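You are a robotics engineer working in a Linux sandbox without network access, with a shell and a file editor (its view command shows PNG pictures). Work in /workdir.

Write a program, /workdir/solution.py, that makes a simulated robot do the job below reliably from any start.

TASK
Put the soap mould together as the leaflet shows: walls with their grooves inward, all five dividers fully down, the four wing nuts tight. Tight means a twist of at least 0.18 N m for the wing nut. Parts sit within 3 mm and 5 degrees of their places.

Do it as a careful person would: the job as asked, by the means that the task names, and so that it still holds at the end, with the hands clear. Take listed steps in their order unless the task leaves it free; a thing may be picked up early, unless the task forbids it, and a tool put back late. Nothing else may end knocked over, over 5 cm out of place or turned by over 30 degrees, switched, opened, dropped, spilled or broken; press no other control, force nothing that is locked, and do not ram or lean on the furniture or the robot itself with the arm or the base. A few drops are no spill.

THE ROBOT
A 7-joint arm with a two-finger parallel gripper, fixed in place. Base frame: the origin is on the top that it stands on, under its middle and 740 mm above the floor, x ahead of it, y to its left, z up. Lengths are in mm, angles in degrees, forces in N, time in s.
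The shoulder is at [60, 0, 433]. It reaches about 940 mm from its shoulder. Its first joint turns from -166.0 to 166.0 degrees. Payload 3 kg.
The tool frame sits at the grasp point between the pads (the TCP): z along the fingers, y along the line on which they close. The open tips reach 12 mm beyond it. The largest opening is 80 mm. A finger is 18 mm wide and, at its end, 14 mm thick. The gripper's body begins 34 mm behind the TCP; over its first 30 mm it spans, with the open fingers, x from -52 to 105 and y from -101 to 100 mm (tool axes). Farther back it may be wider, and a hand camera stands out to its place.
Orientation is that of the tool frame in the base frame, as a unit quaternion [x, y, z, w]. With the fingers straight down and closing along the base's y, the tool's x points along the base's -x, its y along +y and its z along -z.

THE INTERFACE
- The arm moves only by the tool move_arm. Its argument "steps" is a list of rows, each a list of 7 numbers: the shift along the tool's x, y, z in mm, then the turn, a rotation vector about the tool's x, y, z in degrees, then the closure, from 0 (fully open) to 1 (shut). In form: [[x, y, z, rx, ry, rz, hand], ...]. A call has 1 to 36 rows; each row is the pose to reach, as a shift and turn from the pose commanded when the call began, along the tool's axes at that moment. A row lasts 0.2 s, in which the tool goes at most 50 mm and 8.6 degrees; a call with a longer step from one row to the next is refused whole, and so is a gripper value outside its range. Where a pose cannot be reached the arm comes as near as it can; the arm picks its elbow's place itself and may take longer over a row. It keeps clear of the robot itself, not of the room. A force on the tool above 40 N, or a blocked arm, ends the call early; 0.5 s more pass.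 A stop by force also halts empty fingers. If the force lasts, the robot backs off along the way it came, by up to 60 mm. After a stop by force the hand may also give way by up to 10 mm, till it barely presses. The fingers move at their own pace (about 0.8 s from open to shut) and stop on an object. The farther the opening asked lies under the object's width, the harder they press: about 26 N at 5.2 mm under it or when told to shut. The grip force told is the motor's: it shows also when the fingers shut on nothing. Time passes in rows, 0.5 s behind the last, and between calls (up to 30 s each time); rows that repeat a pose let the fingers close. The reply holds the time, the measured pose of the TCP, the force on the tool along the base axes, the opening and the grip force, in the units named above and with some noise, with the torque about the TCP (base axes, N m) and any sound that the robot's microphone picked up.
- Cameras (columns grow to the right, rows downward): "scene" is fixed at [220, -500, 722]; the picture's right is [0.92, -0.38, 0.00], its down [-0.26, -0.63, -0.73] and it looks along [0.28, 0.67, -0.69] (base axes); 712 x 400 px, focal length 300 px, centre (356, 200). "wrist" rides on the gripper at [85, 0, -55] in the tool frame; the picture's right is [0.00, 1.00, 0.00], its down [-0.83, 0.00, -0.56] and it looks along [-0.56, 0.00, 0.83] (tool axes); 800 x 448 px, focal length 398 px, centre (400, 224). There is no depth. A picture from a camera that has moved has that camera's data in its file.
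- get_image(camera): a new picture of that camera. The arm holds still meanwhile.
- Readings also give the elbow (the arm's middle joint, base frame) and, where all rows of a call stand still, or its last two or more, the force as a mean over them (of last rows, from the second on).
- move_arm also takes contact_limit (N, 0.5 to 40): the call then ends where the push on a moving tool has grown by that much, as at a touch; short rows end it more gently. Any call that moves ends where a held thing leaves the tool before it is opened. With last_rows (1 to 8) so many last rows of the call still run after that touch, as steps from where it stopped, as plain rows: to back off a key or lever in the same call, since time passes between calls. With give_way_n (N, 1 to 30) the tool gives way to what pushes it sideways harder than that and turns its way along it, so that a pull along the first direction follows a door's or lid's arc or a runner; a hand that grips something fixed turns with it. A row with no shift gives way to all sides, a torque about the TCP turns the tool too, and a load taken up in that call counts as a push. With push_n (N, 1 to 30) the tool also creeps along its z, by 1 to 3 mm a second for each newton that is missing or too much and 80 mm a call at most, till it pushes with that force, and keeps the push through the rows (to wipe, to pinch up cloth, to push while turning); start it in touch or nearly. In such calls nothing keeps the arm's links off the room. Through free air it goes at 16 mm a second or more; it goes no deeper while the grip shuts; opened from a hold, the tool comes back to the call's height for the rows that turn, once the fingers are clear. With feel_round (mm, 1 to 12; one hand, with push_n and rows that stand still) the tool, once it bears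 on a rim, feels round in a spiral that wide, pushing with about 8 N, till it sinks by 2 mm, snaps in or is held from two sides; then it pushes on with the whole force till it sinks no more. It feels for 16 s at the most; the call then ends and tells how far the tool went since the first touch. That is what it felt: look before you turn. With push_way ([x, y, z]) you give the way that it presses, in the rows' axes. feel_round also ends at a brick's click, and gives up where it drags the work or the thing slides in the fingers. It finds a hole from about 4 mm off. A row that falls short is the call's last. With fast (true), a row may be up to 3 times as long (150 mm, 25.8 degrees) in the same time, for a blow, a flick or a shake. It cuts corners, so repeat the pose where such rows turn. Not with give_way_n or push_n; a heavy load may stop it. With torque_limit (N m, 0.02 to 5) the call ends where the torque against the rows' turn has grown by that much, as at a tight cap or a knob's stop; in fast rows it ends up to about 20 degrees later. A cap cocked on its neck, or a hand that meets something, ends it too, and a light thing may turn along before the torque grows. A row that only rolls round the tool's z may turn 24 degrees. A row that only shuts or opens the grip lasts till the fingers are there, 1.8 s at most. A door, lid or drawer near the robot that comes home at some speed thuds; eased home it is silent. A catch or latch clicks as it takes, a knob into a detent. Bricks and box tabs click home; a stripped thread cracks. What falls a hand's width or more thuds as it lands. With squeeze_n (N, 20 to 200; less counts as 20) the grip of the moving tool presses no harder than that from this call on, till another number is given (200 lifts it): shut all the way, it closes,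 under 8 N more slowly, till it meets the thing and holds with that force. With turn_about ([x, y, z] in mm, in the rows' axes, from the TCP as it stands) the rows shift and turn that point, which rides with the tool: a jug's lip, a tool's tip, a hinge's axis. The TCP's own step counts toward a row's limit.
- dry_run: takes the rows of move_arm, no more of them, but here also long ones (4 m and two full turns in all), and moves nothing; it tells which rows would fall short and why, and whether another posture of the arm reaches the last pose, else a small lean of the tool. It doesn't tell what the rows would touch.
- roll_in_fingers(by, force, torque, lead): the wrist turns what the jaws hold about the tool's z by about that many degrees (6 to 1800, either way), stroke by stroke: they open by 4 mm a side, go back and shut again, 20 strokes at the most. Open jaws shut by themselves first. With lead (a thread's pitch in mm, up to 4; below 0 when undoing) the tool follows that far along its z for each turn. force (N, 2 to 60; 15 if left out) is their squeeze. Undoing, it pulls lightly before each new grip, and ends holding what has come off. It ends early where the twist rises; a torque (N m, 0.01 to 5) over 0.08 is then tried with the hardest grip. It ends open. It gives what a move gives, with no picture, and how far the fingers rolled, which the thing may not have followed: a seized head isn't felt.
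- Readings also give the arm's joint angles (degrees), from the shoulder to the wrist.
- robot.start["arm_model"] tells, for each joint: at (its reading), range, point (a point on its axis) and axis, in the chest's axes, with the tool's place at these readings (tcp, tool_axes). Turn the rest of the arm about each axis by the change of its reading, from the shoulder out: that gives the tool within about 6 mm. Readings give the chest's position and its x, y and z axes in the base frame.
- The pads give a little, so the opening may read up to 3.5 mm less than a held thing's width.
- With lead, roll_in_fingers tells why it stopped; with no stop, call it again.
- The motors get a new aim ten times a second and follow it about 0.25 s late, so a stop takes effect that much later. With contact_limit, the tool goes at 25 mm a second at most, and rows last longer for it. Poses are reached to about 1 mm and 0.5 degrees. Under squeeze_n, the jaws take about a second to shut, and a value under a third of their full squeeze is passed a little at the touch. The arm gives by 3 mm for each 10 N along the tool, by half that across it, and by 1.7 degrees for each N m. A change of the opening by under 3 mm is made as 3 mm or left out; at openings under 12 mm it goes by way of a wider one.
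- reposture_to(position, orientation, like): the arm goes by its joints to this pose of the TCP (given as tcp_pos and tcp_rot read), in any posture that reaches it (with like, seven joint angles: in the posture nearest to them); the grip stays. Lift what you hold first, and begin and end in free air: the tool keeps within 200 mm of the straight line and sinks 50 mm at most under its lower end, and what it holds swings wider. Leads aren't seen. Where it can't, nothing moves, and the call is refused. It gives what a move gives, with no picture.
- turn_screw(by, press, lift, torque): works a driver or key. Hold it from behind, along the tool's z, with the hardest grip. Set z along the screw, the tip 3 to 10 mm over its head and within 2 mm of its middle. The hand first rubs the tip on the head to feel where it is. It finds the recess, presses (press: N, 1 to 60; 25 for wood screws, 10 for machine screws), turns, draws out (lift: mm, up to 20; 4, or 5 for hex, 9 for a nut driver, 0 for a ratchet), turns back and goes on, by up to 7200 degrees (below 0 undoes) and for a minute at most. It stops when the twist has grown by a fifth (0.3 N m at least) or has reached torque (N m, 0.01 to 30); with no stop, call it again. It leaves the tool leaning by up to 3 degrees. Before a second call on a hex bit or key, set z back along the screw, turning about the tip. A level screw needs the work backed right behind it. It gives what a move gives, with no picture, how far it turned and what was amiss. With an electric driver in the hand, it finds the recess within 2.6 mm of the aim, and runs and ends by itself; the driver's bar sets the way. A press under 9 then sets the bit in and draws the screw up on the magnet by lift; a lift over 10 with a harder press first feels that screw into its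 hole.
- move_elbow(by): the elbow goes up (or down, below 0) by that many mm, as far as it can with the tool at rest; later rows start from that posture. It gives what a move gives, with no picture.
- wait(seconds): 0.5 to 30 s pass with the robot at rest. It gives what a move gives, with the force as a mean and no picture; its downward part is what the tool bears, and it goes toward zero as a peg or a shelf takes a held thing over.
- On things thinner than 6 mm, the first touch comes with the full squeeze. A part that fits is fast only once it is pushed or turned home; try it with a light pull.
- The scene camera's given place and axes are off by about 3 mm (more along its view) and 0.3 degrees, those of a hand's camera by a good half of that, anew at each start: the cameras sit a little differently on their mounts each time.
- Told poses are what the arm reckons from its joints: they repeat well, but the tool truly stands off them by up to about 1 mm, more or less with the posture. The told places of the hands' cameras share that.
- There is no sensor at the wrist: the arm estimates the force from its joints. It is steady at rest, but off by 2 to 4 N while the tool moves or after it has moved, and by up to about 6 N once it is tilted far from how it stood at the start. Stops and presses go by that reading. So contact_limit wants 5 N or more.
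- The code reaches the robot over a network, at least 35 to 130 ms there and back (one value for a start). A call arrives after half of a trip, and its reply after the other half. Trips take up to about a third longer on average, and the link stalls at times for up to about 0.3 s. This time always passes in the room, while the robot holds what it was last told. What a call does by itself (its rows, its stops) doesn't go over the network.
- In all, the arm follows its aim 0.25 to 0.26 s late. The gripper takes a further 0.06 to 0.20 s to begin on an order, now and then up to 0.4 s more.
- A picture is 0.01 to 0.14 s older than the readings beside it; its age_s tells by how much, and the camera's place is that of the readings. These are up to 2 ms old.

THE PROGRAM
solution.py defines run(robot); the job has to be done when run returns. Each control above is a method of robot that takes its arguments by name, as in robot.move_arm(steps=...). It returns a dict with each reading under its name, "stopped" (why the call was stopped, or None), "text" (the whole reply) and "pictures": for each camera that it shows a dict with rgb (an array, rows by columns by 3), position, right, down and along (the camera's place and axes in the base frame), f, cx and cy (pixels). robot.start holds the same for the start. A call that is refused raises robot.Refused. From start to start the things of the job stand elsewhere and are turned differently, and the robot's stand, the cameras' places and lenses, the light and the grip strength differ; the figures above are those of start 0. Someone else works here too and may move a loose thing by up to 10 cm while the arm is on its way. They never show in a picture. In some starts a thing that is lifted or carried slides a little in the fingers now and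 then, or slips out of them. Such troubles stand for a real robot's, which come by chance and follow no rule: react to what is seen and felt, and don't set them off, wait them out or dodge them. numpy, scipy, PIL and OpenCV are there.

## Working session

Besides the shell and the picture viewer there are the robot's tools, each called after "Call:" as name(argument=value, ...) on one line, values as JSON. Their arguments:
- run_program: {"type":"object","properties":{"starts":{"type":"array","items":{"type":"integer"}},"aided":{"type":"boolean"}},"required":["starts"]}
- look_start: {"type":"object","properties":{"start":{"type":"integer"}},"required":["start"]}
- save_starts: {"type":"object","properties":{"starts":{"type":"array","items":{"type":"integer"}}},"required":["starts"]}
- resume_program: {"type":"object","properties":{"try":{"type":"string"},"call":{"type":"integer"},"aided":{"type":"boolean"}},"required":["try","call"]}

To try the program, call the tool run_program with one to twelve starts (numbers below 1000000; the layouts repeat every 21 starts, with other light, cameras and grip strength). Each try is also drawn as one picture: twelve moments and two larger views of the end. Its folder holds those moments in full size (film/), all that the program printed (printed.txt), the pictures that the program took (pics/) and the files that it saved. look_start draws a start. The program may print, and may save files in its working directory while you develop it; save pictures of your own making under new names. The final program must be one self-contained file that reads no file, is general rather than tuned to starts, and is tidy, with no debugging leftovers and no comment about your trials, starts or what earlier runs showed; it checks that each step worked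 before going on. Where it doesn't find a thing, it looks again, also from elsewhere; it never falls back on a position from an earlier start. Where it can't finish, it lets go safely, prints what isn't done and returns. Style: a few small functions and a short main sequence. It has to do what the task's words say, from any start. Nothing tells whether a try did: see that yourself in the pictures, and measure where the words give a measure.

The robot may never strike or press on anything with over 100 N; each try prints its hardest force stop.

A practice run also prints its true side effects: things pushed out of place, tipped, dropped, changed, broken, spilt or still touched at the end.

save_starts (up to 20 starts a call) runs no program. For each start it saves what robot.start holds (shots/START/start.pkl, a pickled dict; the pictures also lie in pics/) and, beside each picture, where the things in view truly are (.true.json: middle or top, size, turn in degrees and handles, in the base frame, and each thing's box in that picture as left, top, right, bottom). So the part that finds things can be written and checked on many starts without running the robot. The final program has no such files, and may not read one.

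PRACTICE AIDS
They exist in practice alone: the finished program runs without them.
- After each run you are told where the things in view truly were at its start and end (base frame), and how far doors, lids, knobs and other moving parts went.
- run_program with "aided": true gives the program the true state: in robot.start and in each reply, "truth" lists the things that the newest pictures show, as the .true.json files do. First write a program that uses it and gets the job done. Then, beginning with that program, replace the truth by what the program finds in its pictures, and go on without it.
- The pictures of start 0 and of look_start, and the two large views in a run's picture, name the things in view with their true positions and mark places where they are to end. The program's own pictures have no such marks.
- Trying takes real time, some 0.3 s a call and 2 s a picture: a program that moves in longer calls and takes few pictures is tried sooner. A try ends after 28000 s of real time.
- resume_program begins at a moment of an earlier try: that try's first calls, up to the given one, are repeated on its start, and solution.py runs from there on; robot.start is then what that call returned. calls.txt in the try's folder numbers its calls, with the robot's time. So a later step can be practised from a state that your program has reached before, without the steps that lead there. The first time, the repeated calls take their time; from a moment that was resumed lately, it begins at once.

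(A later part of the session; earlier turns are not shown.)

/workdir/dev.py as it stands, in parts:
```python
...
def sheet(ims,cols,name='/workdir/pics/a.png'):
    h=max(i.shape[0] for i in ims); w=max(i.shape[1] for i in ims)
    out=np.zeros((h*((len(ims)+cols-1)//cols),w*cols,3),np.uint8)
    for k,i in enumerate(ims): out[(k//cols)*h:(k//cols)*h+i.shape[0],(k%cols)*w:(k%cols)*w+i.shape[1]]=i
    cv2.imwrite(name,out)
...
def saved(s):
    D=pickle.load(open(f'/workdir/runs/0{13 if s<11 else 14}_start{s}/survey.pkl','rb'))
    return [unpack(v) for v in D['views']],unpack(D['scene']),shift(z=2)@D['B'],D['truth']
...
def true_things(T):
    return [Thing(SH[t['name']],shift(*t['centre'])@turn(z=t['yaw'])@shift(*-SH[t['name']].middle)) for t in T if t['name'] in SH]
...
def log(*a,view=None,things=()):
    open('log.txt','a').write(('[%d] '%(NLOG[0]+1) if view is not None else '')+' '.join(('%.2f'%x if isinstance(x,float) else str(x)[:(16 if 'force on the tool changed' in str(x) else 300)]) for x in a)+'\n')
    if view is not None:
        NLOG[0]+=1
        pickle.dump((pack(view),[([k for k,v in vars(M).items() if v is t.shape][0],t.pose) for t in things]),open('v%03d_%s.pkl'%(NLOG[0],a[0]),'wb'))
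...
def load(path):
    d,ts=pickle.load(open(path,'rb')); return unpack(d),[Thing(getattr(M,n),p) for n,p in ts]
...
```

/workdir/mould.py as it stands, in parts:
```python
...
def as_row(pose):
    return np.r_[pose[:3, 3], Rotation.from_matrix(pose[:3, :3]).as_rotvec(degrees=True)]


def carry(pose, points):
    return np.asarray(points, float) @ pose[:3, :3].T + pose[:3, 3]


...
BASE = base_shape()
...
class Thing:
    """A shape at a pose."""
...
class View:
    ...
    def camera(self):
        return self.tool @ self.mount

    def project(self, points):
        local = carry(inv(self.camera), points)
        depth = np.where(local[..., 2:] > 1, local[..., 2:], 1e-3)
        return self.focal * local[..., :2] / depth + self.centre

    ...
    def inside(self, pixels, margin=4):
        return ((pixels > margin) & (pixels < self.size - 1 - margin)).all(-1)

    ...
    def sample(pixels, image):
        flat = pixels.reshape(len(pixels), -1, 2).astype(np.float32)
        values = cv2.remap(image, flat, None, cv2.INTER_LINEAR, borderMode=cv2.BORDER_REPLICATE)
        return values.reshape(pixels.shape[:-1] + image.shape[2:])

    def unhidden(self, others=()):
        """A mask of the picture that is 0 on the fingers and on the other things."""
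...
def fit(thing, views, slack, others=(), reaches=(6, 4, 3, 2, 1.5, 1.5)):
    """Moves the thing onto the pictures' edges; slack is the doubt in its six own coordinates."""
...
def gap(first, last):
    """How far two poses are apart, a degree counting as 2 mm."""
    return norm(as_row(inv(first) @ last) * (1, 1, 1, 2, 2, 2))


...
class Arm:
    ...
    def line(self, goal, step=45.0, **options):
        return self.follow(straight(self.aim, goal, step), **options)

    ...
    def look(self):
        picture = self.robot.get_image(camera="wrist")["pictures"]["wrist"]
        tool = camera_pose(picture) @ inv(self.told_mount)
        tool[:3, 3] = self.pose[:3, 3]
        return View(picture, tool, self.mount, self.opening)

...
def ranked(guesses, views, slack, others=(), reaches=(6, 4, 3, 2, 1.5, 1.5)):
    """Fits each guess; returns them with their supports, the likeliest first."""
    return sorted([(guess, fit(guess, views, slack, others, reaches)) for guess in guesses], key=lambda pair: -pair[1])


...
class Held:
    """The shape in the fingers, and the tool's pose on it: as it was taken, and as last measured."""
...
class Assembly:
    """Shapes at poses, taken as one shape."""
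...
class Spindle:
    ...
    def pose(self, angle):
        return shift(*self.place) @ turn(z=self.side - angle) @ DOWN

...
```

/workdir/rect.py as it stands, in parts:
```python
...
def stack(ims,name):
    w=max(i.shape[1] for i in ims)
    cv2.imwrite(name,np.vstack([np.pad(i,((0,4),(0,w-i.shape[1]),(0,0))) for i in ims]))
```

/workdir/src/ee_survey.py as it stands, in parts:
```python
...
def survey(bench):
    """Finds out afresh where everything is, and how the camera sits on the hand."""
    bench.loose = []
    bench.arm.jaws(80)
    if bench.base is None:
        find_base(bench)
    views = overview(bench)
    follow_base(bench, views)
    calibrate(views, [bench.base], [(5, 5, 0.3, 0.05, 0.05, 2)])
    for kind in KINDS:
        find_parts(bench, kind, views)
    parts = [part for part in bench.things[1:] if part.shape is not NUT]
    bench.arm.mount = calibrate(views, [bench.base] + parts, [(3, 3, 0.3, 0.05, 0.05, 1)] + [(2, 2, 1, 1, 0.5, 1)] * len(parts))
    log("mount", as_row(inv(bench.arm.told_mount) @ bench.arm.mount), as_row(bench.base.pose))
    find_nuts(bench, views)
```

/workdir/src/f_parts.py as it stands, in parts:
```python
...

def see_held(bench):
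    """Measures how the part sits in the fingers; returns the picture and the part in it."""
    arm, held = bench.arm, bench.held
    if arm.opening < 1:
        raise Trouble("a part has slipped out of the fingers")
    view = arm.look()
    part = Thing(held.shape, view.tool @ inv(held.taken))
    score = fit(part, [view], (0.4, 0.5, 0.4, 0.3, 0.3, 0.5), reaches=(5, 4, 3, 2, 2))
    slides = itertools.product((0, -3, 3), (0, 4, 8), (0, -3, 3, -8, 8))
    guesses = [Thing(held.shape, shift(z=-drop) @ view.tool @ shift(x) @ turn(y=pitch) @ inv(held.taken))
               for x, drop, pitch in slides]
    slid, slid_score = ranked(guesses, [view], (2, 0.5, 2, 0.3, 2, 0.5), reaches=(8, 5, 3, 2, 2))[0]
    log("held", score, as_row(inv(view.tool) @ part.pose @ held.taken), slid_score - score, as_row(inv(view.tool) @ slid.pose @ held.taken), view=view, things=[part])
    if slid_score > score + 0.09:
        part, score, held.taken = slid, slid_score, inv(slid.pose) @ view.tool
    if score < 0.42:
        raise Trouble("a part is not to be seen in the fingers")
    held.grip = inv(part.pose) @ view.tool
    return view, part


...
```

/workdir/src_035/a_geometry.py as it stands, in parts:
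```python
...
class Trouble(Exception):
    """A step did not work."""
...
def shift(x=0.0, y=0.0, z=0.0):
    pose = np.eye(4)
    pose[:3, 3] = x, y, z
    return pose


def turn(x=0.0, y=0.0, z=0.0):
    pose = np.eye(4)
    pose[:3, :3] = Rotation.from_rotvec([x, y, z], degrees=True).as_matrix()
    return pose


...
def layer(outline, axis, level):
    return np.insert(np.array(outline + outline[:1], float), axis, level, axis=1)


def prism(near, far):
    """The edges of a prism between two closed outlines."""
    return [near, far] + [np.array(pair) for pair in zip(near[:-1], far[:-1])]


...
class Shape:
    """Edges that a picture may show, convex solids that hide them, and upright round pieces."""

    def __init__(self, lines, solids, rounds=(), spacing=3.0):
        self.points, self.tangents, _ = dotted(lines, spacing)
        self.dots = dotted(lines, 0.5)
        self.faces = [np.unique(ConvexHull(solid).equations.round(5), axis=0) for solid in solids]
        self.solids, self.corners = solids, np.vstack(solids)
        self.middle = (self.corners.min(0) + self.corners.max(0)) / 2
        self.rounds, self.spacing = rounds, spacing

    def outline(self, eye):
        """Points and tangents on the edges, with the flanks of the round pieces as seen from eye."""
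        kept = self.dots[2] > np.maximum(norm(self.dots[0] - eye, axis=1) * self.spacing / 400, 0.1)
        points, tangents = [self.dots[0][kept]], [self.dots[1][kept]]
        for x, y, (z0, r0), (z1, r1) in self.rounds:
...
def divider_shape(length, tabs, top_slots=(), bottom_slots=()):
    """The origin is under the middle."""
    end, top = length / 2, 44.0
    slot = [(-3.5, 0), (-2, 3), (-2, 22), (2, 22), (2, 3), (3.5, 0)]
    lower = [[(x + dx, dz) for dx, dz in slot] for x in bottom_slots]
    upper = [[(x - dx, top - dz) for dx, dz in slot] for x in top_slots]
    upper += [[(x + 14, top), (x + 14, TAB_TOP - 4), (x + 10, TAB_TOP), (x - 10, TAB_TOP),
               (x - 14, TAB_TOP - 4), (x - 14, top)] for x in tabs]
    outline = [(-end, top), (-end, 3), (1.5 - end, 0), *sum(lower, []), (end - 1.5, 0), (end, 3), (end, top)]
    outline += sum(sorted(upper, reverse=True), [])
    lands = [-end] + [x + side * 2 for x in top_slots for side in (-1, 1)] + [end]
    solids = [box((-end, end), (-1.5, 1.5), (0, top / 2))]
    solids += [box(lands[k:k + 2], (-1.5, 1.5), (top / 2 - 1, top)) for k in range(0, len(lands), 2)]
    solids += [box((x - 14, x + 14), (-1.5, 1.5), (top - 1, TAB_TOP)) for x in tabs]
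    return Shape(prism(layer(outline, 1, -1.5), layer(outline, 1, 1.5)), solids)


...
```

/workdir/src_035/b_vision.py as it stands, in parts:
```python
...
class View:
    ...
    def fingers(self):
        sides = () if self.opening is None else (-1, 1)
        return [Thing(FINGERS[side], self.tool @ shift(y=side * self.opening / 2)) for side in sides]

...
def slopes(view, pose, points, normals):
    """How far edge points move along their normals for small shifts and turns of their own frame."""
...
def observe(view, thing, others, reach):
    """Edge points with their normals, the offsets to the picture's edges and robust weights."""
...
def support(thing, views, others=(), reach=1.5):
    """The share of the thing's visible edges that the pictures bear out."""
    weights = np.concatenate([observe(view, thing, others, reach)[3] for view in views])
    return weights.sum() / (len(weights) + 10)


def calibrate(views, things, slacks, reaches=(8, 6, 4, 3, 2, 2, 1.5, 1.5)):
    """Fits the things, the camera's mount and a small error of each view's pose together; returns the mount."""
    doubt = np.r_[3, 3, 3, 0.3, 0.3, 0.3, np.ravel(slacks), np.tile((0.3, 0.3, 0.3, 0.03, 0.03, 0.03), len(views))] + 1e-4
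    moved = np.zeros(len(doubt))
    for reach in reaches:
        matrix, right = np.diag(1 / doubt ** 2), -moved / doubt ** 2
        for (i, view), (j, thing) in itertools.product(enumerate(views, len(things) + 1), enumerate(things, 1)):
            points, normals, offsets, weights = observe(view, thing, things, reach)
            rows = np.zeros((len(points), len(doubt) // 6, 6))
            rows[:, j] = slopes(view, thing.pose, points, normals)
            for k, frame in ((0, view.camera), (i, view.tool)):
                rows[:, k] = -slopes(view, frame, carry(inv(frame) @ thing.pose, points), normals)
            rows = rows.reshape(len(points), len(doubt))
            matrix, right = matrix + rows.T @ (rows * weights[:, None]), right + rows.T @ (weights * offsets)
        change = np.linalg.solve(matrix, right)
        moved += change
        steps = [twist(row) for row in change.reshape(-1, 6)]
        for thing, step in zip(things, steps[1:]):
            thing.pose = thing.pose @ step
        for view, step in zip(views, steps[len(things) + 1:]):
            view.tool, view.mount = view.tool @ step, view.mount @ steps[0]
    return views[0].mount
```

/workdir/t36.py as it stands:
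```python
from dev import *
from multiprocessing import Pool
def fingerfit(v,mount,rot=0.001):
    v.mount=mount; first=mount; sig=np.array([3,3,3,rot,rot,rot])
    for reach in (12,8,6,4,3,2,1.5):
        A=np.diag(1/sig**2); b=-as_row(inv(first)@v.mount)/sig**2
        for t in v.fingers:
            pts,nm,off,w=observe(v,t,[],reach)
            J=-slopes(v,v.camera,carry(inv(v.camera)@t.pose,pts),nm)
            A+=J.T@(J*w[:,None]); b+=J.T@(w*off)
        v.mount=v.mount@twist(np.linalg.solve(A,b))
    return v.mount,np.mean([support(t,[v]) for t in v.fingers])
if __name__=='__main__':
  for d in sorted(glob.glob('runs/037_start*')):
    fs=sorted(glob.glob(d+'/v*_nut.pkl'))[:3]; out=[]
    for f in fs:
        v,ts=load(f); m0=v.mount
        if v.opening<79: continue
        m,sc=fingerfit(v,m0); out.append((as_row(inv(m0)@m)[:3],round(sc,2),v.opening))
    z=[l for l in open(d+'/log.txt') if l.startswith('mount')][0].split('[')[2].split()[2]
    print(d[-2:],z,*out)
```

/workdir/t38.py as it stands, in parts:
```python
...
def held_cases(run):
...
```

View /workdir/pics/a.png

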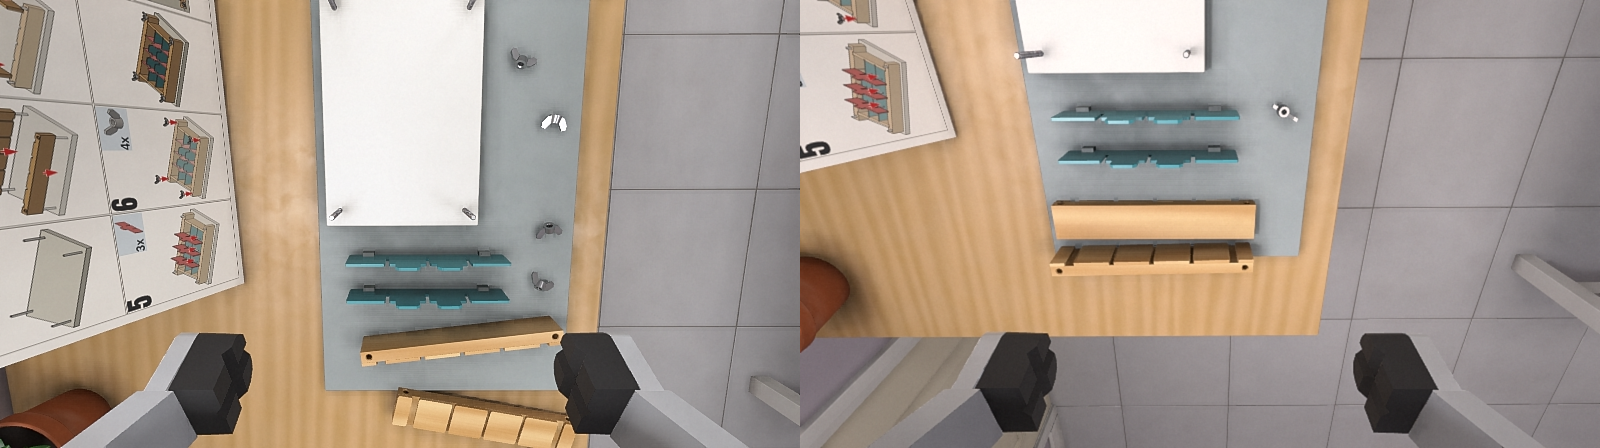

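```bash
cd /workdir; grep -E "^(\[[0-9]+\] nut |pick|pinched|set down|TROUBLE|touch)" runs/037_start37/log.txt | sed -E 's/array|np.float64//g; s/\(\(\[.*\]\), /(/' | awk '/^\[/{printf "\n"} {printf "%s | ", substr($0,1,60)}' | sed -E 's/touch ([-0-9.]+)[^|]*/t\1 /; s/([0-9]\.[0-9]{2})[0-9]+/\1/g; s/ +/ /g' | sed -n '2,26p' | cut -c1-175
```

```text
[1] nut 0.53 ((142.05), (-0.31)) | pick 0.00 96.06 | t8.30 | pinched 13.80 41.40 | set down 142.05 0.32 [ 25. 144.77 27.93] | 
[3] nut 0.59 ((99.12), (0.17)) | pick 44.00 20.15 | t0.02 | pinched 29.90 41.90 | set down 19.99 35.44 [-25. 152.91 11.86] | 
[5] nut 0.57 ((0.35), (0.00)) | pick 0.00 -45.65 | t0.20 | pinched 12.20 42.10 | set down 0.11 0.17 [-25.01 149.99 9.51] | 
[7] nut 0.61 ((0.36), (0.00) | pick 0.00 -45.63 | t0.20 | pinched 12.20 41.80 | set down 0.19 0.38 [-25. 149.97 9.52] | 
[9] nut 0.62 ((0.54), (0.00)) | pick 0.00 -45.46 | t0.30 | pinched 12.20 42.40 | set down 0.35 0.15 [-24.98 149.96 9.54] | 
[11] nut 0.61 ((0.72), (0.00)) | pick 0.00 -45.27 | t0.30 | pinched 12.10 42.00 | set down 0.28 0.15 [-25. 149.96 9.53] | 
[13] nut 0.59 ((0.70), (0.00)) | pick 0.00 -45.29 | t0.20 | pinched 12.20 42.40 | set down 0.21 0.11 [-25. 149.97 9.52] | TROUBLE stand_nuts a wing nut does not stand up 382.0
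[15] nut 0.60 ((98.47), (0.18)) | pick 23.00 40.49 | t0.14 | pinched 29.90 41.90 | set down 99.01 23.14 [ 25. 141.6 16.32] | 
[17] nut 0.63 ((99.26), (0.18)) | pick 44.00 20.29 | t0.22 | pinched 29.90 42.30 | set down 23.99 32.11 [-75. 153.46 12.31] | 
[19] nut 0.64 ((0.71), (-0.00)) | pick 0.00 -34.29 | t0.30 | pinched 12.20 42.20 | set down 0.41 0.01 [-100. 149.94 9.55] | 
[21] nut 0.62 ((0.51), (0.00)) | pick 0.00 -45.48 | t0.30 | pinched 12.20 41.70 | set down 0.29 0.43 [-100. 149.96 9.53] | 
[23] nut 0.61 ((0.60), (0.00)) | pick 0.00 -45.39 | t0.10 | pinched 12.20 42.00 | set down 0.18 0.13 [-100. 149.97 9.52] | 
[25] nut 0.59 ((0.43), (0.00) | pick 0.00 -45.57 | t0.30 | pinched 12.10 42.10 | set down 0.13 0.42 [-100. 149.98 9.51] | 
[27] nut 0.63 ((1.16), (-0.02)) | pick 0.00 -33.83 | t0.20 | pinched 12.20 42.00 | set down 0.70 0.37 [-100. 149.9 9.58] | TROUBLE stand_nuts a wing nut does not stand up 773.
[29] nut 0.57 ((98.69), (0.18)) | pick 29.00 34.70 | t0.24 | pinched 29.90 41.70 | set down 35.99 34.91 [ 52.5 154.33 13.56] | 
[31] nut 0.61 ((0.84), (-0.01) | pick 0.00 -34.16 | t0.40 | pinched 12.20 42.10 | set down 0.45 0.32 [ 25. 149.93 9.55] | 
[33] nut 0.59 ((0.63), (0.01)) | pick 0.00 -45.37 | t0.40 | pinched 12.20 43.00 | set down 0.23 0.32 [ 25. 149.97 9.53] | 
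[35] nut 0.62 ((0.61), (0.01)) | pick 0.00 -45.39 | t0.20 | pinched 12.20 42.50 | set down 0.20 0.17 [ 25. 149.97 9.52] | 
[37] nut 0.62 ((0.51), (-0.00) | pick 0.00 -34.48 | t0.10 | pinched 12.10 42.50 | set down 0.42 0.24 [ 25. 149.94 9.55] | 
[39] nut 0.58 ((0.49), (0.00) | pick 0.00 -45.50 | t0.50 | pinched 12.20 41.90 | set down 0.27 0.17 [ 25. 149.96 9.53] | 
[41] nut 0.57 ((0.88), (0.01)) | pick 0.00 -45.11 | t0.20 | pinched 12.20 42.10 | set down 0.39 0.53 [ 25. 149.94 9.55] | TROUBLE stand_nuts a wing nut does not stand up 1217.
[43] nut 0.49 ((116.80), (0.00)) | pick 47.00 34.80 | t0.43 | pinched 30.40 41.60 | set down 35.99 34.08 [-175. 170. 13.56] | 
[45] nut 0.56 ((0.88), (-0.01) | 
[46] nut 0.56 ((0.82), (-0.00) | pick 0.00 -34.18 | t0.30 | pinched 11.90 42.50 | set down 0.64 0.24 [ 25. 149.91 9.58] | 
[48] nut 0.56 ((0.78), (0.01)) | pick 0.00 -45.21 | t0.30 | pinched 12.20 42.20 | set down 0.16 0.42 [ 25. 149.98 9.52] | 
```

```bash
cd /workdir; cp -r src src_037; python - <<'E'
import re
def sub(f,a,b):
    s=open('src/'+f).read(); assert s.count(a)==1,(f,a,s.count(a)); open('src/'+f,'w').write(s.replace(a,b))
sub('b_vision.py','''def calibrate(views, things, slacks, reaches=(8, 6, 4, 3, 2, 2, 1.5, 1.5)):
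    """Fits the things, the camera's mount and a small error of each view's pose together; returns the mount."""''',
'''def calibrate(views, things, slacks, reaches=(12, 8, 6, 4, 3, 2, 2, 1.5, 1.5)):
    """Fits the camera's mount, the things and a small error of each view's pose to the things and the open fingers."""''')
sub('b_vision.py','''        for (i, view), (j, thing) in itertools.product(enumerate(views, len(things) + 1), enumerate(things, 1)):
            points, normals, offsets, weights = observe(view, thing, things, reach)
            rows = np.zeros((len(points), len(doubt) // 6, 6))
            rows[:, j] = slopes(view, thing.pose, points, normals)
            for k, frame in ((0, view.camera), (i, view.tool)):
                rows[:, k] = -slopes(view, frame, carry(inv(frame) @ thing.pose, points), normals)
            rows = rows.reshape(len(points), len(doubt))
            matrix, right = matrix + rows.T @ (rows * weights[:, None]), right + rows.T @ (weights * offsets)
''','''        for i, view in enumerate(views, len(things) + 1):
            for j, thing in enumerate(things + view.fingers, 1):
                points, normals, offsets, weights = observe(view, thing, things, reach)
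                rows = np.zeros((len(points), len(doubt) // 6, 6))
                movers = [(0, view.camera, -1)] + [(i, view.tool, -1), (j, thing.pose, 1)] * (thing in things)
                for k, frame, sign in movers:
                    rows[:, k] = sign * slopes(view, frame, carry(inv(frame) @ thing.pose, points), normals)
                rows = rows.reshape(len(points), len(doubt))
                matrix, right = matrix + rows.T @ (rows * weights[:, None]), right + rows.T @ (weights * offsets)
''')
E
cat > t40.py <<'E'
from dev import *
from t36 import fingerfit
for s in range(0,21):
    V,S,B,T=saved(s); told=V[0].mount; base=Thing(BASE,B); parts=true_things([t for t in T if t.get('tilt',0)<30])
    m1=calibrate(V,[base],[(5,5,.3,.05,.05,2)]); z1=base.pose[2,3]
    m2=calibrate(V,[base]+parts,[(3,3,.3,.05,.05,1)]+[(2,2,1,1,.5,1)]*len(parts))
    sup=np.mean([support(f,[v]) for v in V for f in v.fingers]); mf,_=fingerfit(V[0],m2)
    print(s,len(V),V[0].opening,as_row(inv(told)@m2),as_row(inv(m1)@m2)[:3],'z %.1f %.1f'%(base.pose[2,3],np.median([p.pose[2,3] for p in parts])),'%.2f'%sup,as_row(inv(m2)@mf)[:3],flush=True)
E
time python t40.py
```

```text
0 10 79.9 [ 1.35 -0.39  3.34  0.04 -0.13 -0.24] [-0.01 -0.05  0.02] z 27.2 7.6 0.67 [0.05 0.03 0.07]
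1 10 80.1 [-0.99  1.87 -0.28 -0.03 -0.03  0.17] [-0.08 -0.04  0.02] z 27.3 7.4 0.68 [-0.03 -0.02 -0.03]
2 10 80.1 [-2.2   1.37  1.78  0.21  0.13  0.09] [ 0.   -0.04  0.02] z 27.4 7.4 0.69 [0.03 0.01 0.04]
3 10 80.0 [-1.81  0.14  0.71 -0.03 -0.03  0.2 ] [ 0.   -0.05  0.02] z 27.3 7.6 0.67 [0.02 0.02 0.02]
4 10 80.1 [-0.54  1.08  0.25  0.09  0.12  0.27] [ 0.03 -0.04  0.02] z 27.1 7.3 0.66 [0.05 0.02 0.04]
5 10 79.9 [ 0.52 -0.27 -1.54 -0.07 -0.08  0.31] [ 0.04 -0.03  0.02] z 27.3 7.7 0.67 [0.06 0.02 0.07]
6 10 79.9 [ 0.69  0.72  2.72  0.11 -0.06 -0.07] [-0.01 -0.05  0.02] z 27.0 7.1 0.73 [0.04 0.02 0.05]
7 10 80.0 [-0.76  2.52  4.3   0.15  0.02 -0.07] [ 0.07 -0.08  0.03] z 27.3 7.6 0.74 [0.03 0.02 0.04]
8 10 79.9 [-0.02 -1.59  1.01  0.09 -0.17  0.19] [ 0.04 -0.04  0.02] z 27.0 7.2 0.67 [0.04 0.02 0.05]
9 10 80.0 [ 2.23  0.57  2.71  0.24 -0.05 -0.29] [-0.03 -0.05  0.02] z 27.4 7.7 0.67 [0.05 0.03 0.07]
10 10 80.0 [ 1.85  1.57  1.68 -0.01 -0.24 -0.1 ] [-0.07 -0.06  0.02] z 27.6 7.8 0.67 [-0.02 -0.03 -0.01]
11 10 80.2 [ 0.69 -0.32  1.33  0.05 -0.13  0.23] [ 0.01 -0.05  0.02] z 27.1 7.3 0.65 [0.03 0.01 0.05]
12 10 80.0 [ 0.17  0.01  5.58  0.45 -0.05  0.05] [-0.46 -2.25  2.7 ] z 24.6 5.0 0.54 [-0.01 -0.    0.01]
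13 10 80.0 [-1.48  1.78  4.55  0.19 -0.02  0.07] [ 0.01 -0.03  0.01] z 27.7 7.8 0.65 [0.04 0.02 0.05]
14 10 80.1 [-0.85 -1.98  0.42  0.16 -0.18  0.11] [-0.05 -0.03  0.01] z 27.2 7.6 0.67 [-0.02 -0.02 -0.04]
15 9 80.0 [-0.74  0.61  3.88  0.26  0.23 -0.11] [ 0.21 -0.18  0.06] z 24.2 4.5 0.44 [-0.05  0.01 -0.03]
16 10 79.9 [-1.08 -1.22  2.17  0.    0.04 -0.03] [ 0.01 -0.07  0.03] z 27.5 7.7 0.67 [0.02 0.   0.01]
17 10 80.0 [ 0.1   1.79  2.97  0.05 -0.05 -0.23] [ 0.04 -0.02  0.01] z 27.4 7.5 0.69 [0.05 0.03 0.07]
18 10 80.1 [ 1.42  0.27 -2.01  0.12  0.02 -0.03] [-0.04 -0.05  0.02] z 26.8 7.1 0.69 [-0.03 -0.03 -0.02]
19 10 79.9 [ 0.49  0.31  2.95 -0.03  0.01  0.11] [ 0.08 -0.04  0.02] z 27.8 7.8 0.69 [0.05 0.03 0.08]
20 10 80.1 [ 1.6   0.08  3.03  0.39 -0.23  0.44] [-0.48 -0.33  0.11] z 24.4 5.0 0.51 [-0.02 -0.05  0.06]
real	1m11.158s
user	2m20.142s
sys	0m0.352s
```

```bash
cd /workdir; cat > t41.py <<'E'
from dev import *
fs=sorted(glob.glob('runs/037_start36/pics/*_wrist.png'))
ims=[]
for s in (4,):
    V,S,B,T=saved(s); base=Thing(BASE,B); calibrate(V,[base],[(5,5,.3,.05,.05,2)])
    xs=np.arange(-370,370,0.5); ys=np.arange(225,-115,-0.5)
    g=carry(base.pose,np.stack([*np.meshgrid(xs,ys),np.full((len(ys),len(xs)),-8.)],-1))
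    out=np.zeros(g.shape); best=np.full(g.shape[:2],1e9)
    for v in V:
        px=v.project(g).clip(-50,5000); ok=v.inside(px)&(v.sample(px,v.unhidden())>.9); d=norm((g-v.camera[:3,3])[...,:2],axis=2)+.3*v.camera[2,3]
        u=ok&(d<best); out[u]=v.sample(px,v.rgb)[u]; best[u]=d[u]
    im=out.astype(np.uint8)[...,::-1].copy()
    for x in range(-350,351,50): cv2.putText(im,str(x),(int((x+370)*2),675),0,.4,(0,0,255)); cv2.line(im,(int((x+370)*2),660),(int((x+370)*2),680),(0,0,255))
    for y in range(-100,221,50): cv2.putText(im,str(y),(0,int((225-y)*2)),0,.4,(0,0,255)); cv2.line(im,(0,int((225-y)*2)),(20,int((225-y)*2)),(0,0,255))
    ims.append(im)
    print([(t['name'],carry(inv(B),t['centre']).round().tolist()) for t in T if 'nut' not in t['name']])
sheet(ims,1)
E
python t41.py
```

```text
[('long wall', [346.0, 63.0, 3.0]), ('end wall', [-255.0, -32.0, 3.0]), ('long wall', [269.0, 30.0, 3.0]), ('end wall', [-255.0, -80.0, 3.0]), ('long divider', [218.0, 30.0, 11.0]), ('long divider', [173.0, 30.0, 11.0]), ('cross divider', [-255.0, 16.0, 11.0]), ('cross divider', [-255.0, 62.0, 11.0]), ('cross divider', [-255.0, 107.0, 11.0]), ('soap mould board', [0.0, 55.0, -18.0]), ('mould base', [0.0, 0.0, 20.0]), ('leaflet', [-43.0, -286.0, 105.0])]
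```

View /workdir/pics/a.png

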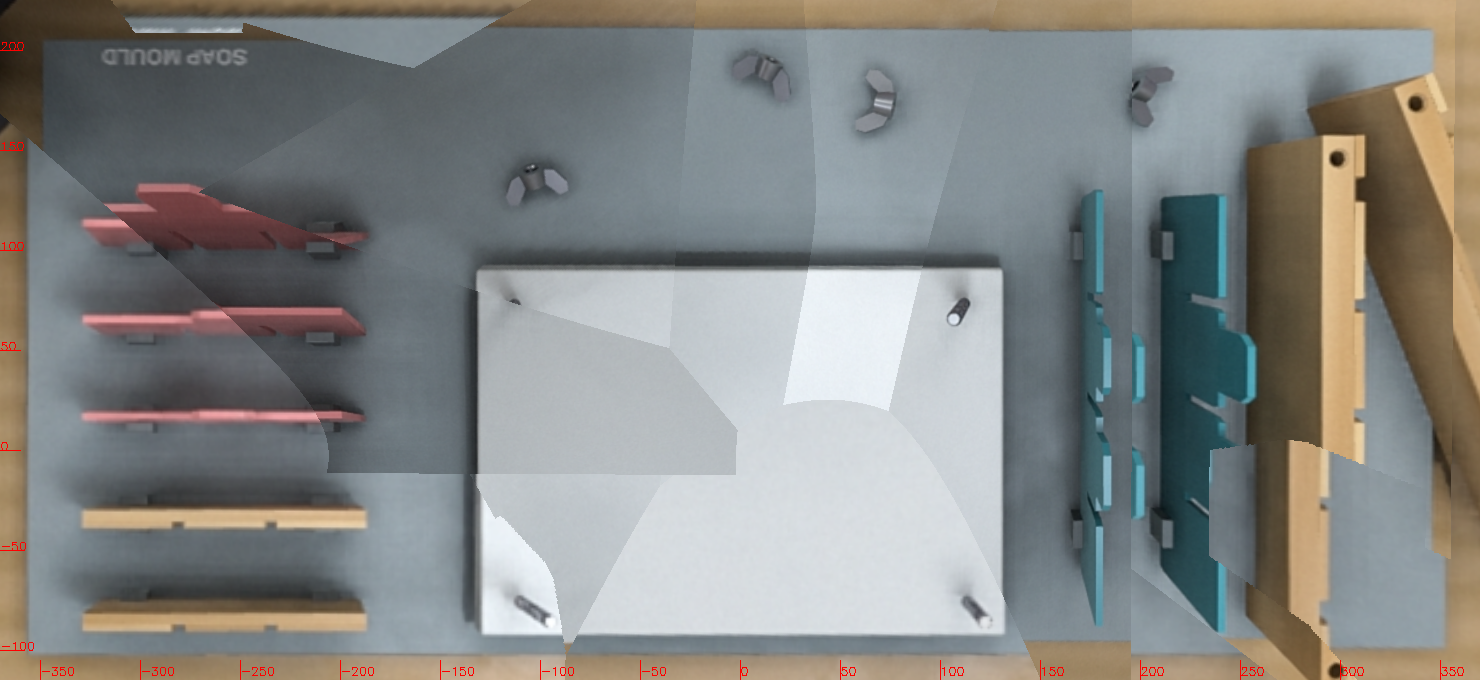

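```bash
cd /workdir; cat > ed.py <<'E'
def sub(f,a,b):
    s=open('/workdir/src/'+f).read(); assert s.count(a)==1,(f,a,s.count(a)); open('/workdir/src/'+f,'w').write(s.replace(a,b))
def func(f,name,new):
    import re
    s=open('/workdir/src/'+f).read()
    m=re.search(r'^(def|class) '+name+r'\b.*?(?=^\S|\Z)',s[:0]+s,flags=re.S|re.M) 
    start=m.start(); n=re.search(r'\n\n\n(?=\S)',s[start:]); end=start+n.start() if n else len(s.rstrip('\n'))
    open('/workdir/src/'+f,'w').write(s[:start]+new.strip('\n')+s[end:])
E
python - <<'E'
from ed import *
sub('b_vision.py','''def calibrate(views, things, slacks, reaches=(12, 8, 6, 4, 3, 2, 2, 1.5, 1.5)):
    """Fits the camera's mount, the things and a small error of each view's pose to the things and the open fingers."""''',
'''def calibrate(views, things, slacks, by_fingers=False, reaches=(10, 8, 6, 4, 3, 2, 2, 1.5, 1.5)):
    """Fits the things, the camera's mount and a small error of each view's pose together; returns the mount."""''')
sub('b_vision.py',"enumerate(things + view.fingers, 1)","enumerate(things + view.fingers * by_fingers, 1)")
sub('ee_survey.py','''    bench.arm.mount = calibrate(views, [bench.base] + parts, [(3, 3, 0.3, 0.05, 0.05, 1)] + [(2, 2, 1, 1, 0.5, 1)] * len(parts))
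''','''    slacks = [(3, 3, 2, 0.05, 0.05, 1)] + [(2, 2, 2, 1, 0.5, 1)] * len(parts)
    bench.arm.mount = calibrate(views, [bench.base] + parts, slacks, by_fingers=True)
''')
E
sed -i 's/(3,3,.3,.05,.05,1)\]+\[(2,2,1,1,.5,1)\]\*len(parts))/(3,3,2,.05,.05,1)]+[(2,2,2,1,.5,1)]*len(parts),True)/; s/,as_row(inv(m2)@mf)\[:3\]//; s/as_row(inv(told)@m2),//' t40.py; python t40.py
```

```text
0 10 79.9 [-0.37  0.56  1.04] z 27.1 7.2 0.67
1 10 80.1 [-0.47  0.25  0.81] z 27.1 7.1 0.68
2 10 80.1 [-0.08  0.46  0.68] z 27.3 7.2 0.69
3 10 80.0 [-0.44  0.2   1.  ] z 27.1 7.4 0.67
4 10 80.1 [-0.25  0.28  1.03] z 26.9 7.0 0.66
5 10 79.9 [-0.14  0.6   0.86] z 27.2 7.4 0.67
6 10 79.9 [-0.31  0.36  1.23] z 26.8 6.6 0.73
7 10 80.0 [-0.34  0.47  0.68] z 27.2 7.3 0.74
8 10 79.9 [ 0.53 -0.2   1.24] z 26.9 7.0 0.67
9 10 80.0 [-0.08  0.52  0.79] z 27.3 7.5 0.67
10 10 80.0 [-0.08  0.72  0.58] z 27.6 7.7 0.67
11 10 80.2 [-0.17  0.21  1.04] z 26.9 7.0 0.65
12 10 80.0 [-0.28  0.42  0.79] z 27.2 7.3 0.66
13 10 80.0 [-0.3   0.68  0.49] z 27.6 7.7 0.65
14 10 80.1 [ 0.55 -0.    0.86] z 27.1 7.4 0.67
15 9 80.0 [-0.41  0.46  1.22] z 26.9 7.1 0.68
16 10 79.9 [0.47 0.12 0.72] z 27.4 7.5 0.67
17 10 80.0 [-0.06  0.34  0.91] z 27.2 7.2 0.69
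18 10 80.1 [-0.39  0.3   1.35] z 26.5 6.7 0.69
19 10 79.9 [0.02 1.19 0.56] z 27.7 7.7 0.69
20 10 80.1 [-0.21  0.34  0.57] z 27.4 7.4 0.67
```

```bash
cd /workdir; cat > t42.py <<'E'
from dev import *
from t36 import fingerfit
R=[]
for d in sorted(glob.glob('runs/037_start*')):
    v0,_=load(sorted(glob.glob(d+'/v*_nut.pkl'))[0]); m,_=fingerfit(v0,v0.mount); out=[]
    for f in sorted(glob.glob(d+'/v*_mould.pkl'))[1:40:3]:
        vm,tm=load(f)
        if not 5<=len(tm)<=10: continue
        vm.mount=m
        A=Thing(Assembly([(t.shape,inv(tm[0].pose)@t.pose) for t in tm[:-1]]),tm[0].pose); s=fit(A,[vm],(3,3,3,.02,.02,1),[tm[-1]])
        out.append((A.pose[2,3],*(inv(vm.tool)@A.pose)[:2,3],*A.pose[:2,3],*vm.tool[:2,0]))
    if len(out)>2:
        o=np.array(out); X=np.zeros((2*len(o),3)); X[0::2,0]=1; X[1::2,1]=1; X[0::2,2]=o[:,5]; X[1::2,2]=o[:,6]
        k=np.linalg.lstsq(X,o[:,3:5].ravel(),rcond=None)[0]
        print(d[-2:],len(o),'z %.2f +- %.2f'%(o[:,0].mean(),o[:,0].std()),'xbias %.2f'%k[2])
E
python t42.py
```

```text
36 4 z 27.84 +- 0.19 xbias -0.05
37 4 z 28.05 +- 0.10 xbias -0.02
39 4 z 27.90 +- 0.17 xbias -0.29
40 4 z 27.95 +- 0.15 xbias -0.16
41 4 z 27.82 +- 0.36 xbias -0.49
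42 4 z 28.14 +- 0.08 xbias -0.18
43 10 z 27.18 +- 0.18 xbias -1.24
45 10 z 28.26 +- 0.47 xbias -0.35
46 4 z 27.19 +- 0.29 xbias -0.49
47 4 z 28.01 +- 0.11 xbias -0.26
48 4 z 27.81 +- 0.30 xbias -0.18
```

```bash
cd /workdir; python - <<'E'
from ed import *
sub('a_geometry.py','''    """Edges that a picture may show, convex solids that hide them, and upright round pieces."""

    def __init__(self, lines, solids, rounds=(), spacing=3.0):
''','''    """Edges that a picture may show, convex solids that hide them, and upright round pieces.

    Its marks are the shape with only those edges that tell how it sits between the fingers.
    """

    def __init__(self, lines, solids, rounds=(), spacing=3.0, marks=None):
''')
sub('a_geometry.py',"        self.rounds, self.spacing = rounds, spacing\n","        self.rounds, self.spacing = rounds, spacing\n        self.marks = Shape(marks, solids, spacing=0.5) if marks else self\n")
sub('a_geometry.py',"    return Shape(prism(layer(outline, 1, -1.5), layer(outline, 1, 1.5)), solids)","    lines = prism(layer(outline, 1, -1.5), layer(outline, 1, 1.5))\n    return Shape(lines, solids, marks=lines[2:])")
func('f_parts.py','see_held','''
def in_fingers(view, held, pitches):
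    """The held part as the picture shows it, its support, and whether it has slid since it was taken."""
    part = Thing(held.shape, view.tool @ inv(held.taken))
    fit(part, [view], (0, 0.5, 0, 0.3, 0, 0.5), reaches=(5, 4, 3, 2))
    grip, marks = inv(part.pose) @ view.tool, Thing(held.shape.marks, part.pose)
    score = fit(marks, [view], (0.4, 0, 0.4, 0, 0.3, 0), reaches=(5, 4, 3, 2, 2))
    guesses = [Thing(marks.shape, shift(z=-drop) @ view.tool @ turn(y=pitch) @ inv(grip))
               for drop in (-3, 0, 3, 6, 9, 12) for pitch in pitches]
    slid, slid_score = ranked(guesses, [view], (1, 0, 2, 0, 2, 0), reaches=(8, 5, 3, 2, 2))[0]
    has_slid = slid_score > score + 0.12 and gap(slid.pose @ grip, view.tool) > 3
    part.pose = slid.pose if has_slid else marks.pose
    log("marks", score, as_row(inv(view.tool) @ marks.pose @ grip)[[0, 2, 4]], slid_score - score, as_row(inv(view.tool) @ slid.pose @ grip)[[0, 2, 4]])
    return part, fit(part, [view], (0, 0.3, 0, 0.2, 0, 0.3), reaches=(3, 2, 2)), has_slid


def see_held(bench, pitches=(0, -4, 4, -8, 8)):
    """Measures how the part sits in the fingers; returns the picture and the part in it."""
    arm, held = bench.arm, bench.held
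    if arm.opening < 1:
        raise Trouble("a part has slipped out of the fingers")
    view = arm.look()
    part, score, has_slid = in_fingers(view, held, pitches)
    log("held", score, as_row(inv(view.tool) @ part.pose @ held.taken), has_slid, view=view, things=[part])
    if score < 0.35:
        raise Trouble("a part is not to be seen in the fingers")
    held.grip = inv(part.pose) @ view.tool
    held.taken = held.grip if has_slid else held.taken
    return view, part
''')
E
cat > t43.py <<'E'
from dev import *
from t38 import held_cases
rows=[]; M.log=lambda *a,**k: rows.append(a)
np.set_printoptions(precision=1)
for s,name,m,vp,pp,vh,taken,dz in held_cases('037'):
    vp.mount=vh.mount=m
    a=Thing(pp.shape,shift(z=(8-pp.pose[2,3])*(abs(pp.pose[2,3]-8)<2.5))@pp.pose); sc=fit(a,[vp],(3,3,.5,.3,.3,1.5)); a2=inv(a.pose)@pp.pose@taken
    p,sc,sl=in_fingers(vh,Held(pp.shape,a2),(0,-4,4,-8,8)); r=rows[-1]; out=''
    if 'div' in name:
      for drop,pitch in ((5,0),(0,3),(0,-3)):
        w=inv(shift(z=drop)@vh.tool@turn(y=pitch)@inv(a2))@vh.tool
        q,_,sl2=in_fingers(vh,Held(pp.shape,w),(0,-4,4,-8,8)); e=as_row(inv(p.pose)@q.pose)[[0,2,4]]
        out+=' ok' if abs(e).max()<1.2 else ' %d%s'%(sl2,e)
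    if 'div' in name or sl or abs(r[2]).max()>1: print(s,name[0]+name.split()[1][0],'%.2f'%sc,'%.2f'%r[1],r[2],'%.2f'%r[3],r[4] if sl else '',out,flush=True)
E
python t43.py | tail -n +2
```

```text
36 lw 0.38 0.39 [ 1.   0.  -0.5] 0.01  
36 ld 0.79 0.42 [-0.1  0.3 -0.3] 0.01   0[-0.8  5.7  0.9] ok ok
36 ld 0.70 0.33 [-0.4  0.5 -0. ] 0.03   ok ok 0[ 1.6  0.6 -2.9]
36 cd 0.82 0.50 [ 0.2 -0.2 -0.2] -0.01   ok ok ok
36 cd 0.80 0.52 [ 0.4  0.4 -0. ] 0.01   ok ok ok
36 cd 0.83 0.26 [ 0.5  0.4 -0.2] 0.16 [-0.1  0.1  3.3]  ok ok ok
37 ld 0.78 0.28 [-0.5  0.2  0.1] 0.03   1[ 2.5  1.9 -2.7] ok 0[ 1.1 -0.1 -3.4]
37 ld 0.78 0.27 [-0.2  0.2 -0.1] 0.02   ok ok 0[ 1.9  0.3 -2.8]
37 cd 0.79 0.64 [-0.   0.   0.1] 0.00   ok ok ok
37 cd 0.79 0.60 [-0.6  0.4  0. ] 0.01   ok ok ok
37 cd 0.79 0.64 [-0.3 -0.   0.2] 0.01   ok ok ok
39 lw 0.55 0.43 [-0.3  1.1  0.1] 0.06  
39 ld 0.79 0.53 [-0.2  0.3 -0.1] -0.01   ok ok ok
39 ld 0.79 0.33 [ 0.1 -0.1 -0. ] 0.00   ok ok ok
39 cd 0.82 0.62 [ 0.1  0.5 -0.1] -0.01   ok ok ok
39 cd 0.82 0.58 [-1.   0.6  0.1] 0.03   ok ok ok
39 cd 0.80 0.63 [-0.2 -0.7  0.2] -0.00   ok ok ok
40 ld 0.84 0.43 [-0.8  0.6 -0.3] 0.01   1[-5.4 -4.3  6.4] 1[-5.7  3.4  5.1] 0[ 0.4  2.6 -2.2]
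40 ld 0.88 0.42 [-0.6  0.5  0. ] 0.04   ok ok ok
40 cd 0.77 0.64 [-0.5  0.2 -0.1] 0.01   ok ok ok
40 cd 0.80 0.67 [-0.4  0.7 -0. ] 0.04   ok ok ok
40 cd 0.80 0.65 [ 0.1  0.1 -0.1] 0.00   ok ok ok
41 ld 0.76 0.34 [-0.1  0.3 -0. ] 0.02   ok ok ok
41 ld 0.77 0.32 [-0.6  0.1  0.2] 0.04   1[ 3.2  2.7 -3.7] 1[-5.1 -3.2  5.3] 0[ 1.4  0.2 -3.2]
41 cd 0.78 0.63 [-0.2 -0.6  0.2] 0.01   ok ok ok
41 cd 0.76 0.47 [ 0.2  0.2 -0.1] -0.00   ok ok ok
41 cd 0.78 0.66 [ 0.1  0.2 -0.1] 0.00   ok ok ok
42 ld 0.87 0.37 [-0.3  0.  -0.1] 0.01   ok ok 0[ 2.7  1.8 -2.8]
42 ld 0.89 0.38 [-0.3  0.1 -0. ] 0.04   ok ok 0[ 1.9  0.3 -2.9]
42 cd 0.87 0.58 [-0.2  0.1  0.1] 0.01   ok ok ok
42 cd 0.86 0.56 [ 0.4  0.8 -0.3] 0.03   ok ok ok
42 cd 0.81 0.11 [ 0.4  0.5 -0.2] 0.24   ok ok 0[ 2.6 -1.2 -2.7]
43 ld 0.59 0.54 [-0.2  0.2 -0. ] 0.00   ok ok ok
43 ld 0.59 0.32 [-0.   0.4 -0.1] 0.01   ok ok ok
43 ld 0.61 0.49 [ 0.3  0.6 -0.3] 0.01   ok ok ok
43 ld 0.59 0.17 [ 0.6  0.3 -0.3] 0.13   ok ok 0[ 2.8  0.6 -2.4]
43 ld 0.61 0.28 [-0.3  0.4 -0.1] 0.04   1[ 2.2  1.5 -2.3] 1[ 3.   2.4 -3.4] 0[ 1.7  0.5 -3. ]
45 ld 0.78 0.39 [ 0.7  0.5 -0.2] -0.01   1[-0.3 -2.5  2.1] 0[-2.  -0.7  3.3] 0[ 2.6  1.9 -2.8]
45 ld 0.66 0.31 [-0.   0.4 -0.2] 0.02   ok ok 0[ 2.   0.5 -2.7]
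45 cd 0.78 0.60 [ 0.4  0.  -0.1] 0.00   ok ok ok
45 cd 0.75 0.58 [0.3 0.2 0.3] 0.04   ok ok ok
46 ld 0.79 0.38 [-0.4  0.8 -0.2] 0.05   ok ok ok
46 ld 0.65 0.07 [ 0.2  0.1 -0.1] 0.25 [ 0.1 -2.6 -4.3]  1[-2.9 -2.4  3.3] 1[-2.1 -1.8  2.4] 1[-3.9 -3.1  4.4]
46 cd 0.81 0.64 [ 0.2  0.9 -0.2] 0.01   ok ok ok
46 cd 0.79 0.61 [-0.7  0.2 -0. ] 0.02   ok ok ok
46 cd 0.79 0.16 [-0.7  0.  -0.3] 0.46 [-1.5  2.8 -0.5]  ok ok ok
47 lw 0.74 0.61 [-0.2  1.1 -0. ] 0.01  
47 ld 0.81 0.42 [-0.1 -0.2  0.1] 0.01   ok ok 0[ 2.7  1.7 -2.8]
47 ld 0.82 0.45 [ 0.6  0.2 -0.3] 0.05   ok ok ok
47 cd 0.82 0.61 [-0.1 -0.3  0.1] -0.00   ok ok ok
47 cd 0.83 0.61 [-0.1 -0.6  0.1] 0.02   ok ok 1[-1.7 -0.7  2. ]
47 cd 0.83 0.64 [ 0.1  0.6 -0.1] 0.02   ok ok ok
48 ld 0.80 0.36 [-0.3  0.2 -0.1] 0.06   ok ok 0[ 1.6  1.8 -2.2]
48 ld 0.79 0.44 [ 0.   0.2 -0.1] 0.02   ok ok ok
48 cd 0.82 0.53 [-0.6  0.4 -0.1] 0.04   1[ 0.1  2.8 -2.3] 1[ 0.1  2.8 -2.3] 0[ 2.3  1.1 -2.7]
48 cd 0.80 0.68 [ 0.3 -0.2  0.1] 0.01   ok ok ok
48 cd 0.83 0.57 [-0.6  0.5 -0.1] -0.00   ok ok 1[-2.3 -1.2  2.9]
```

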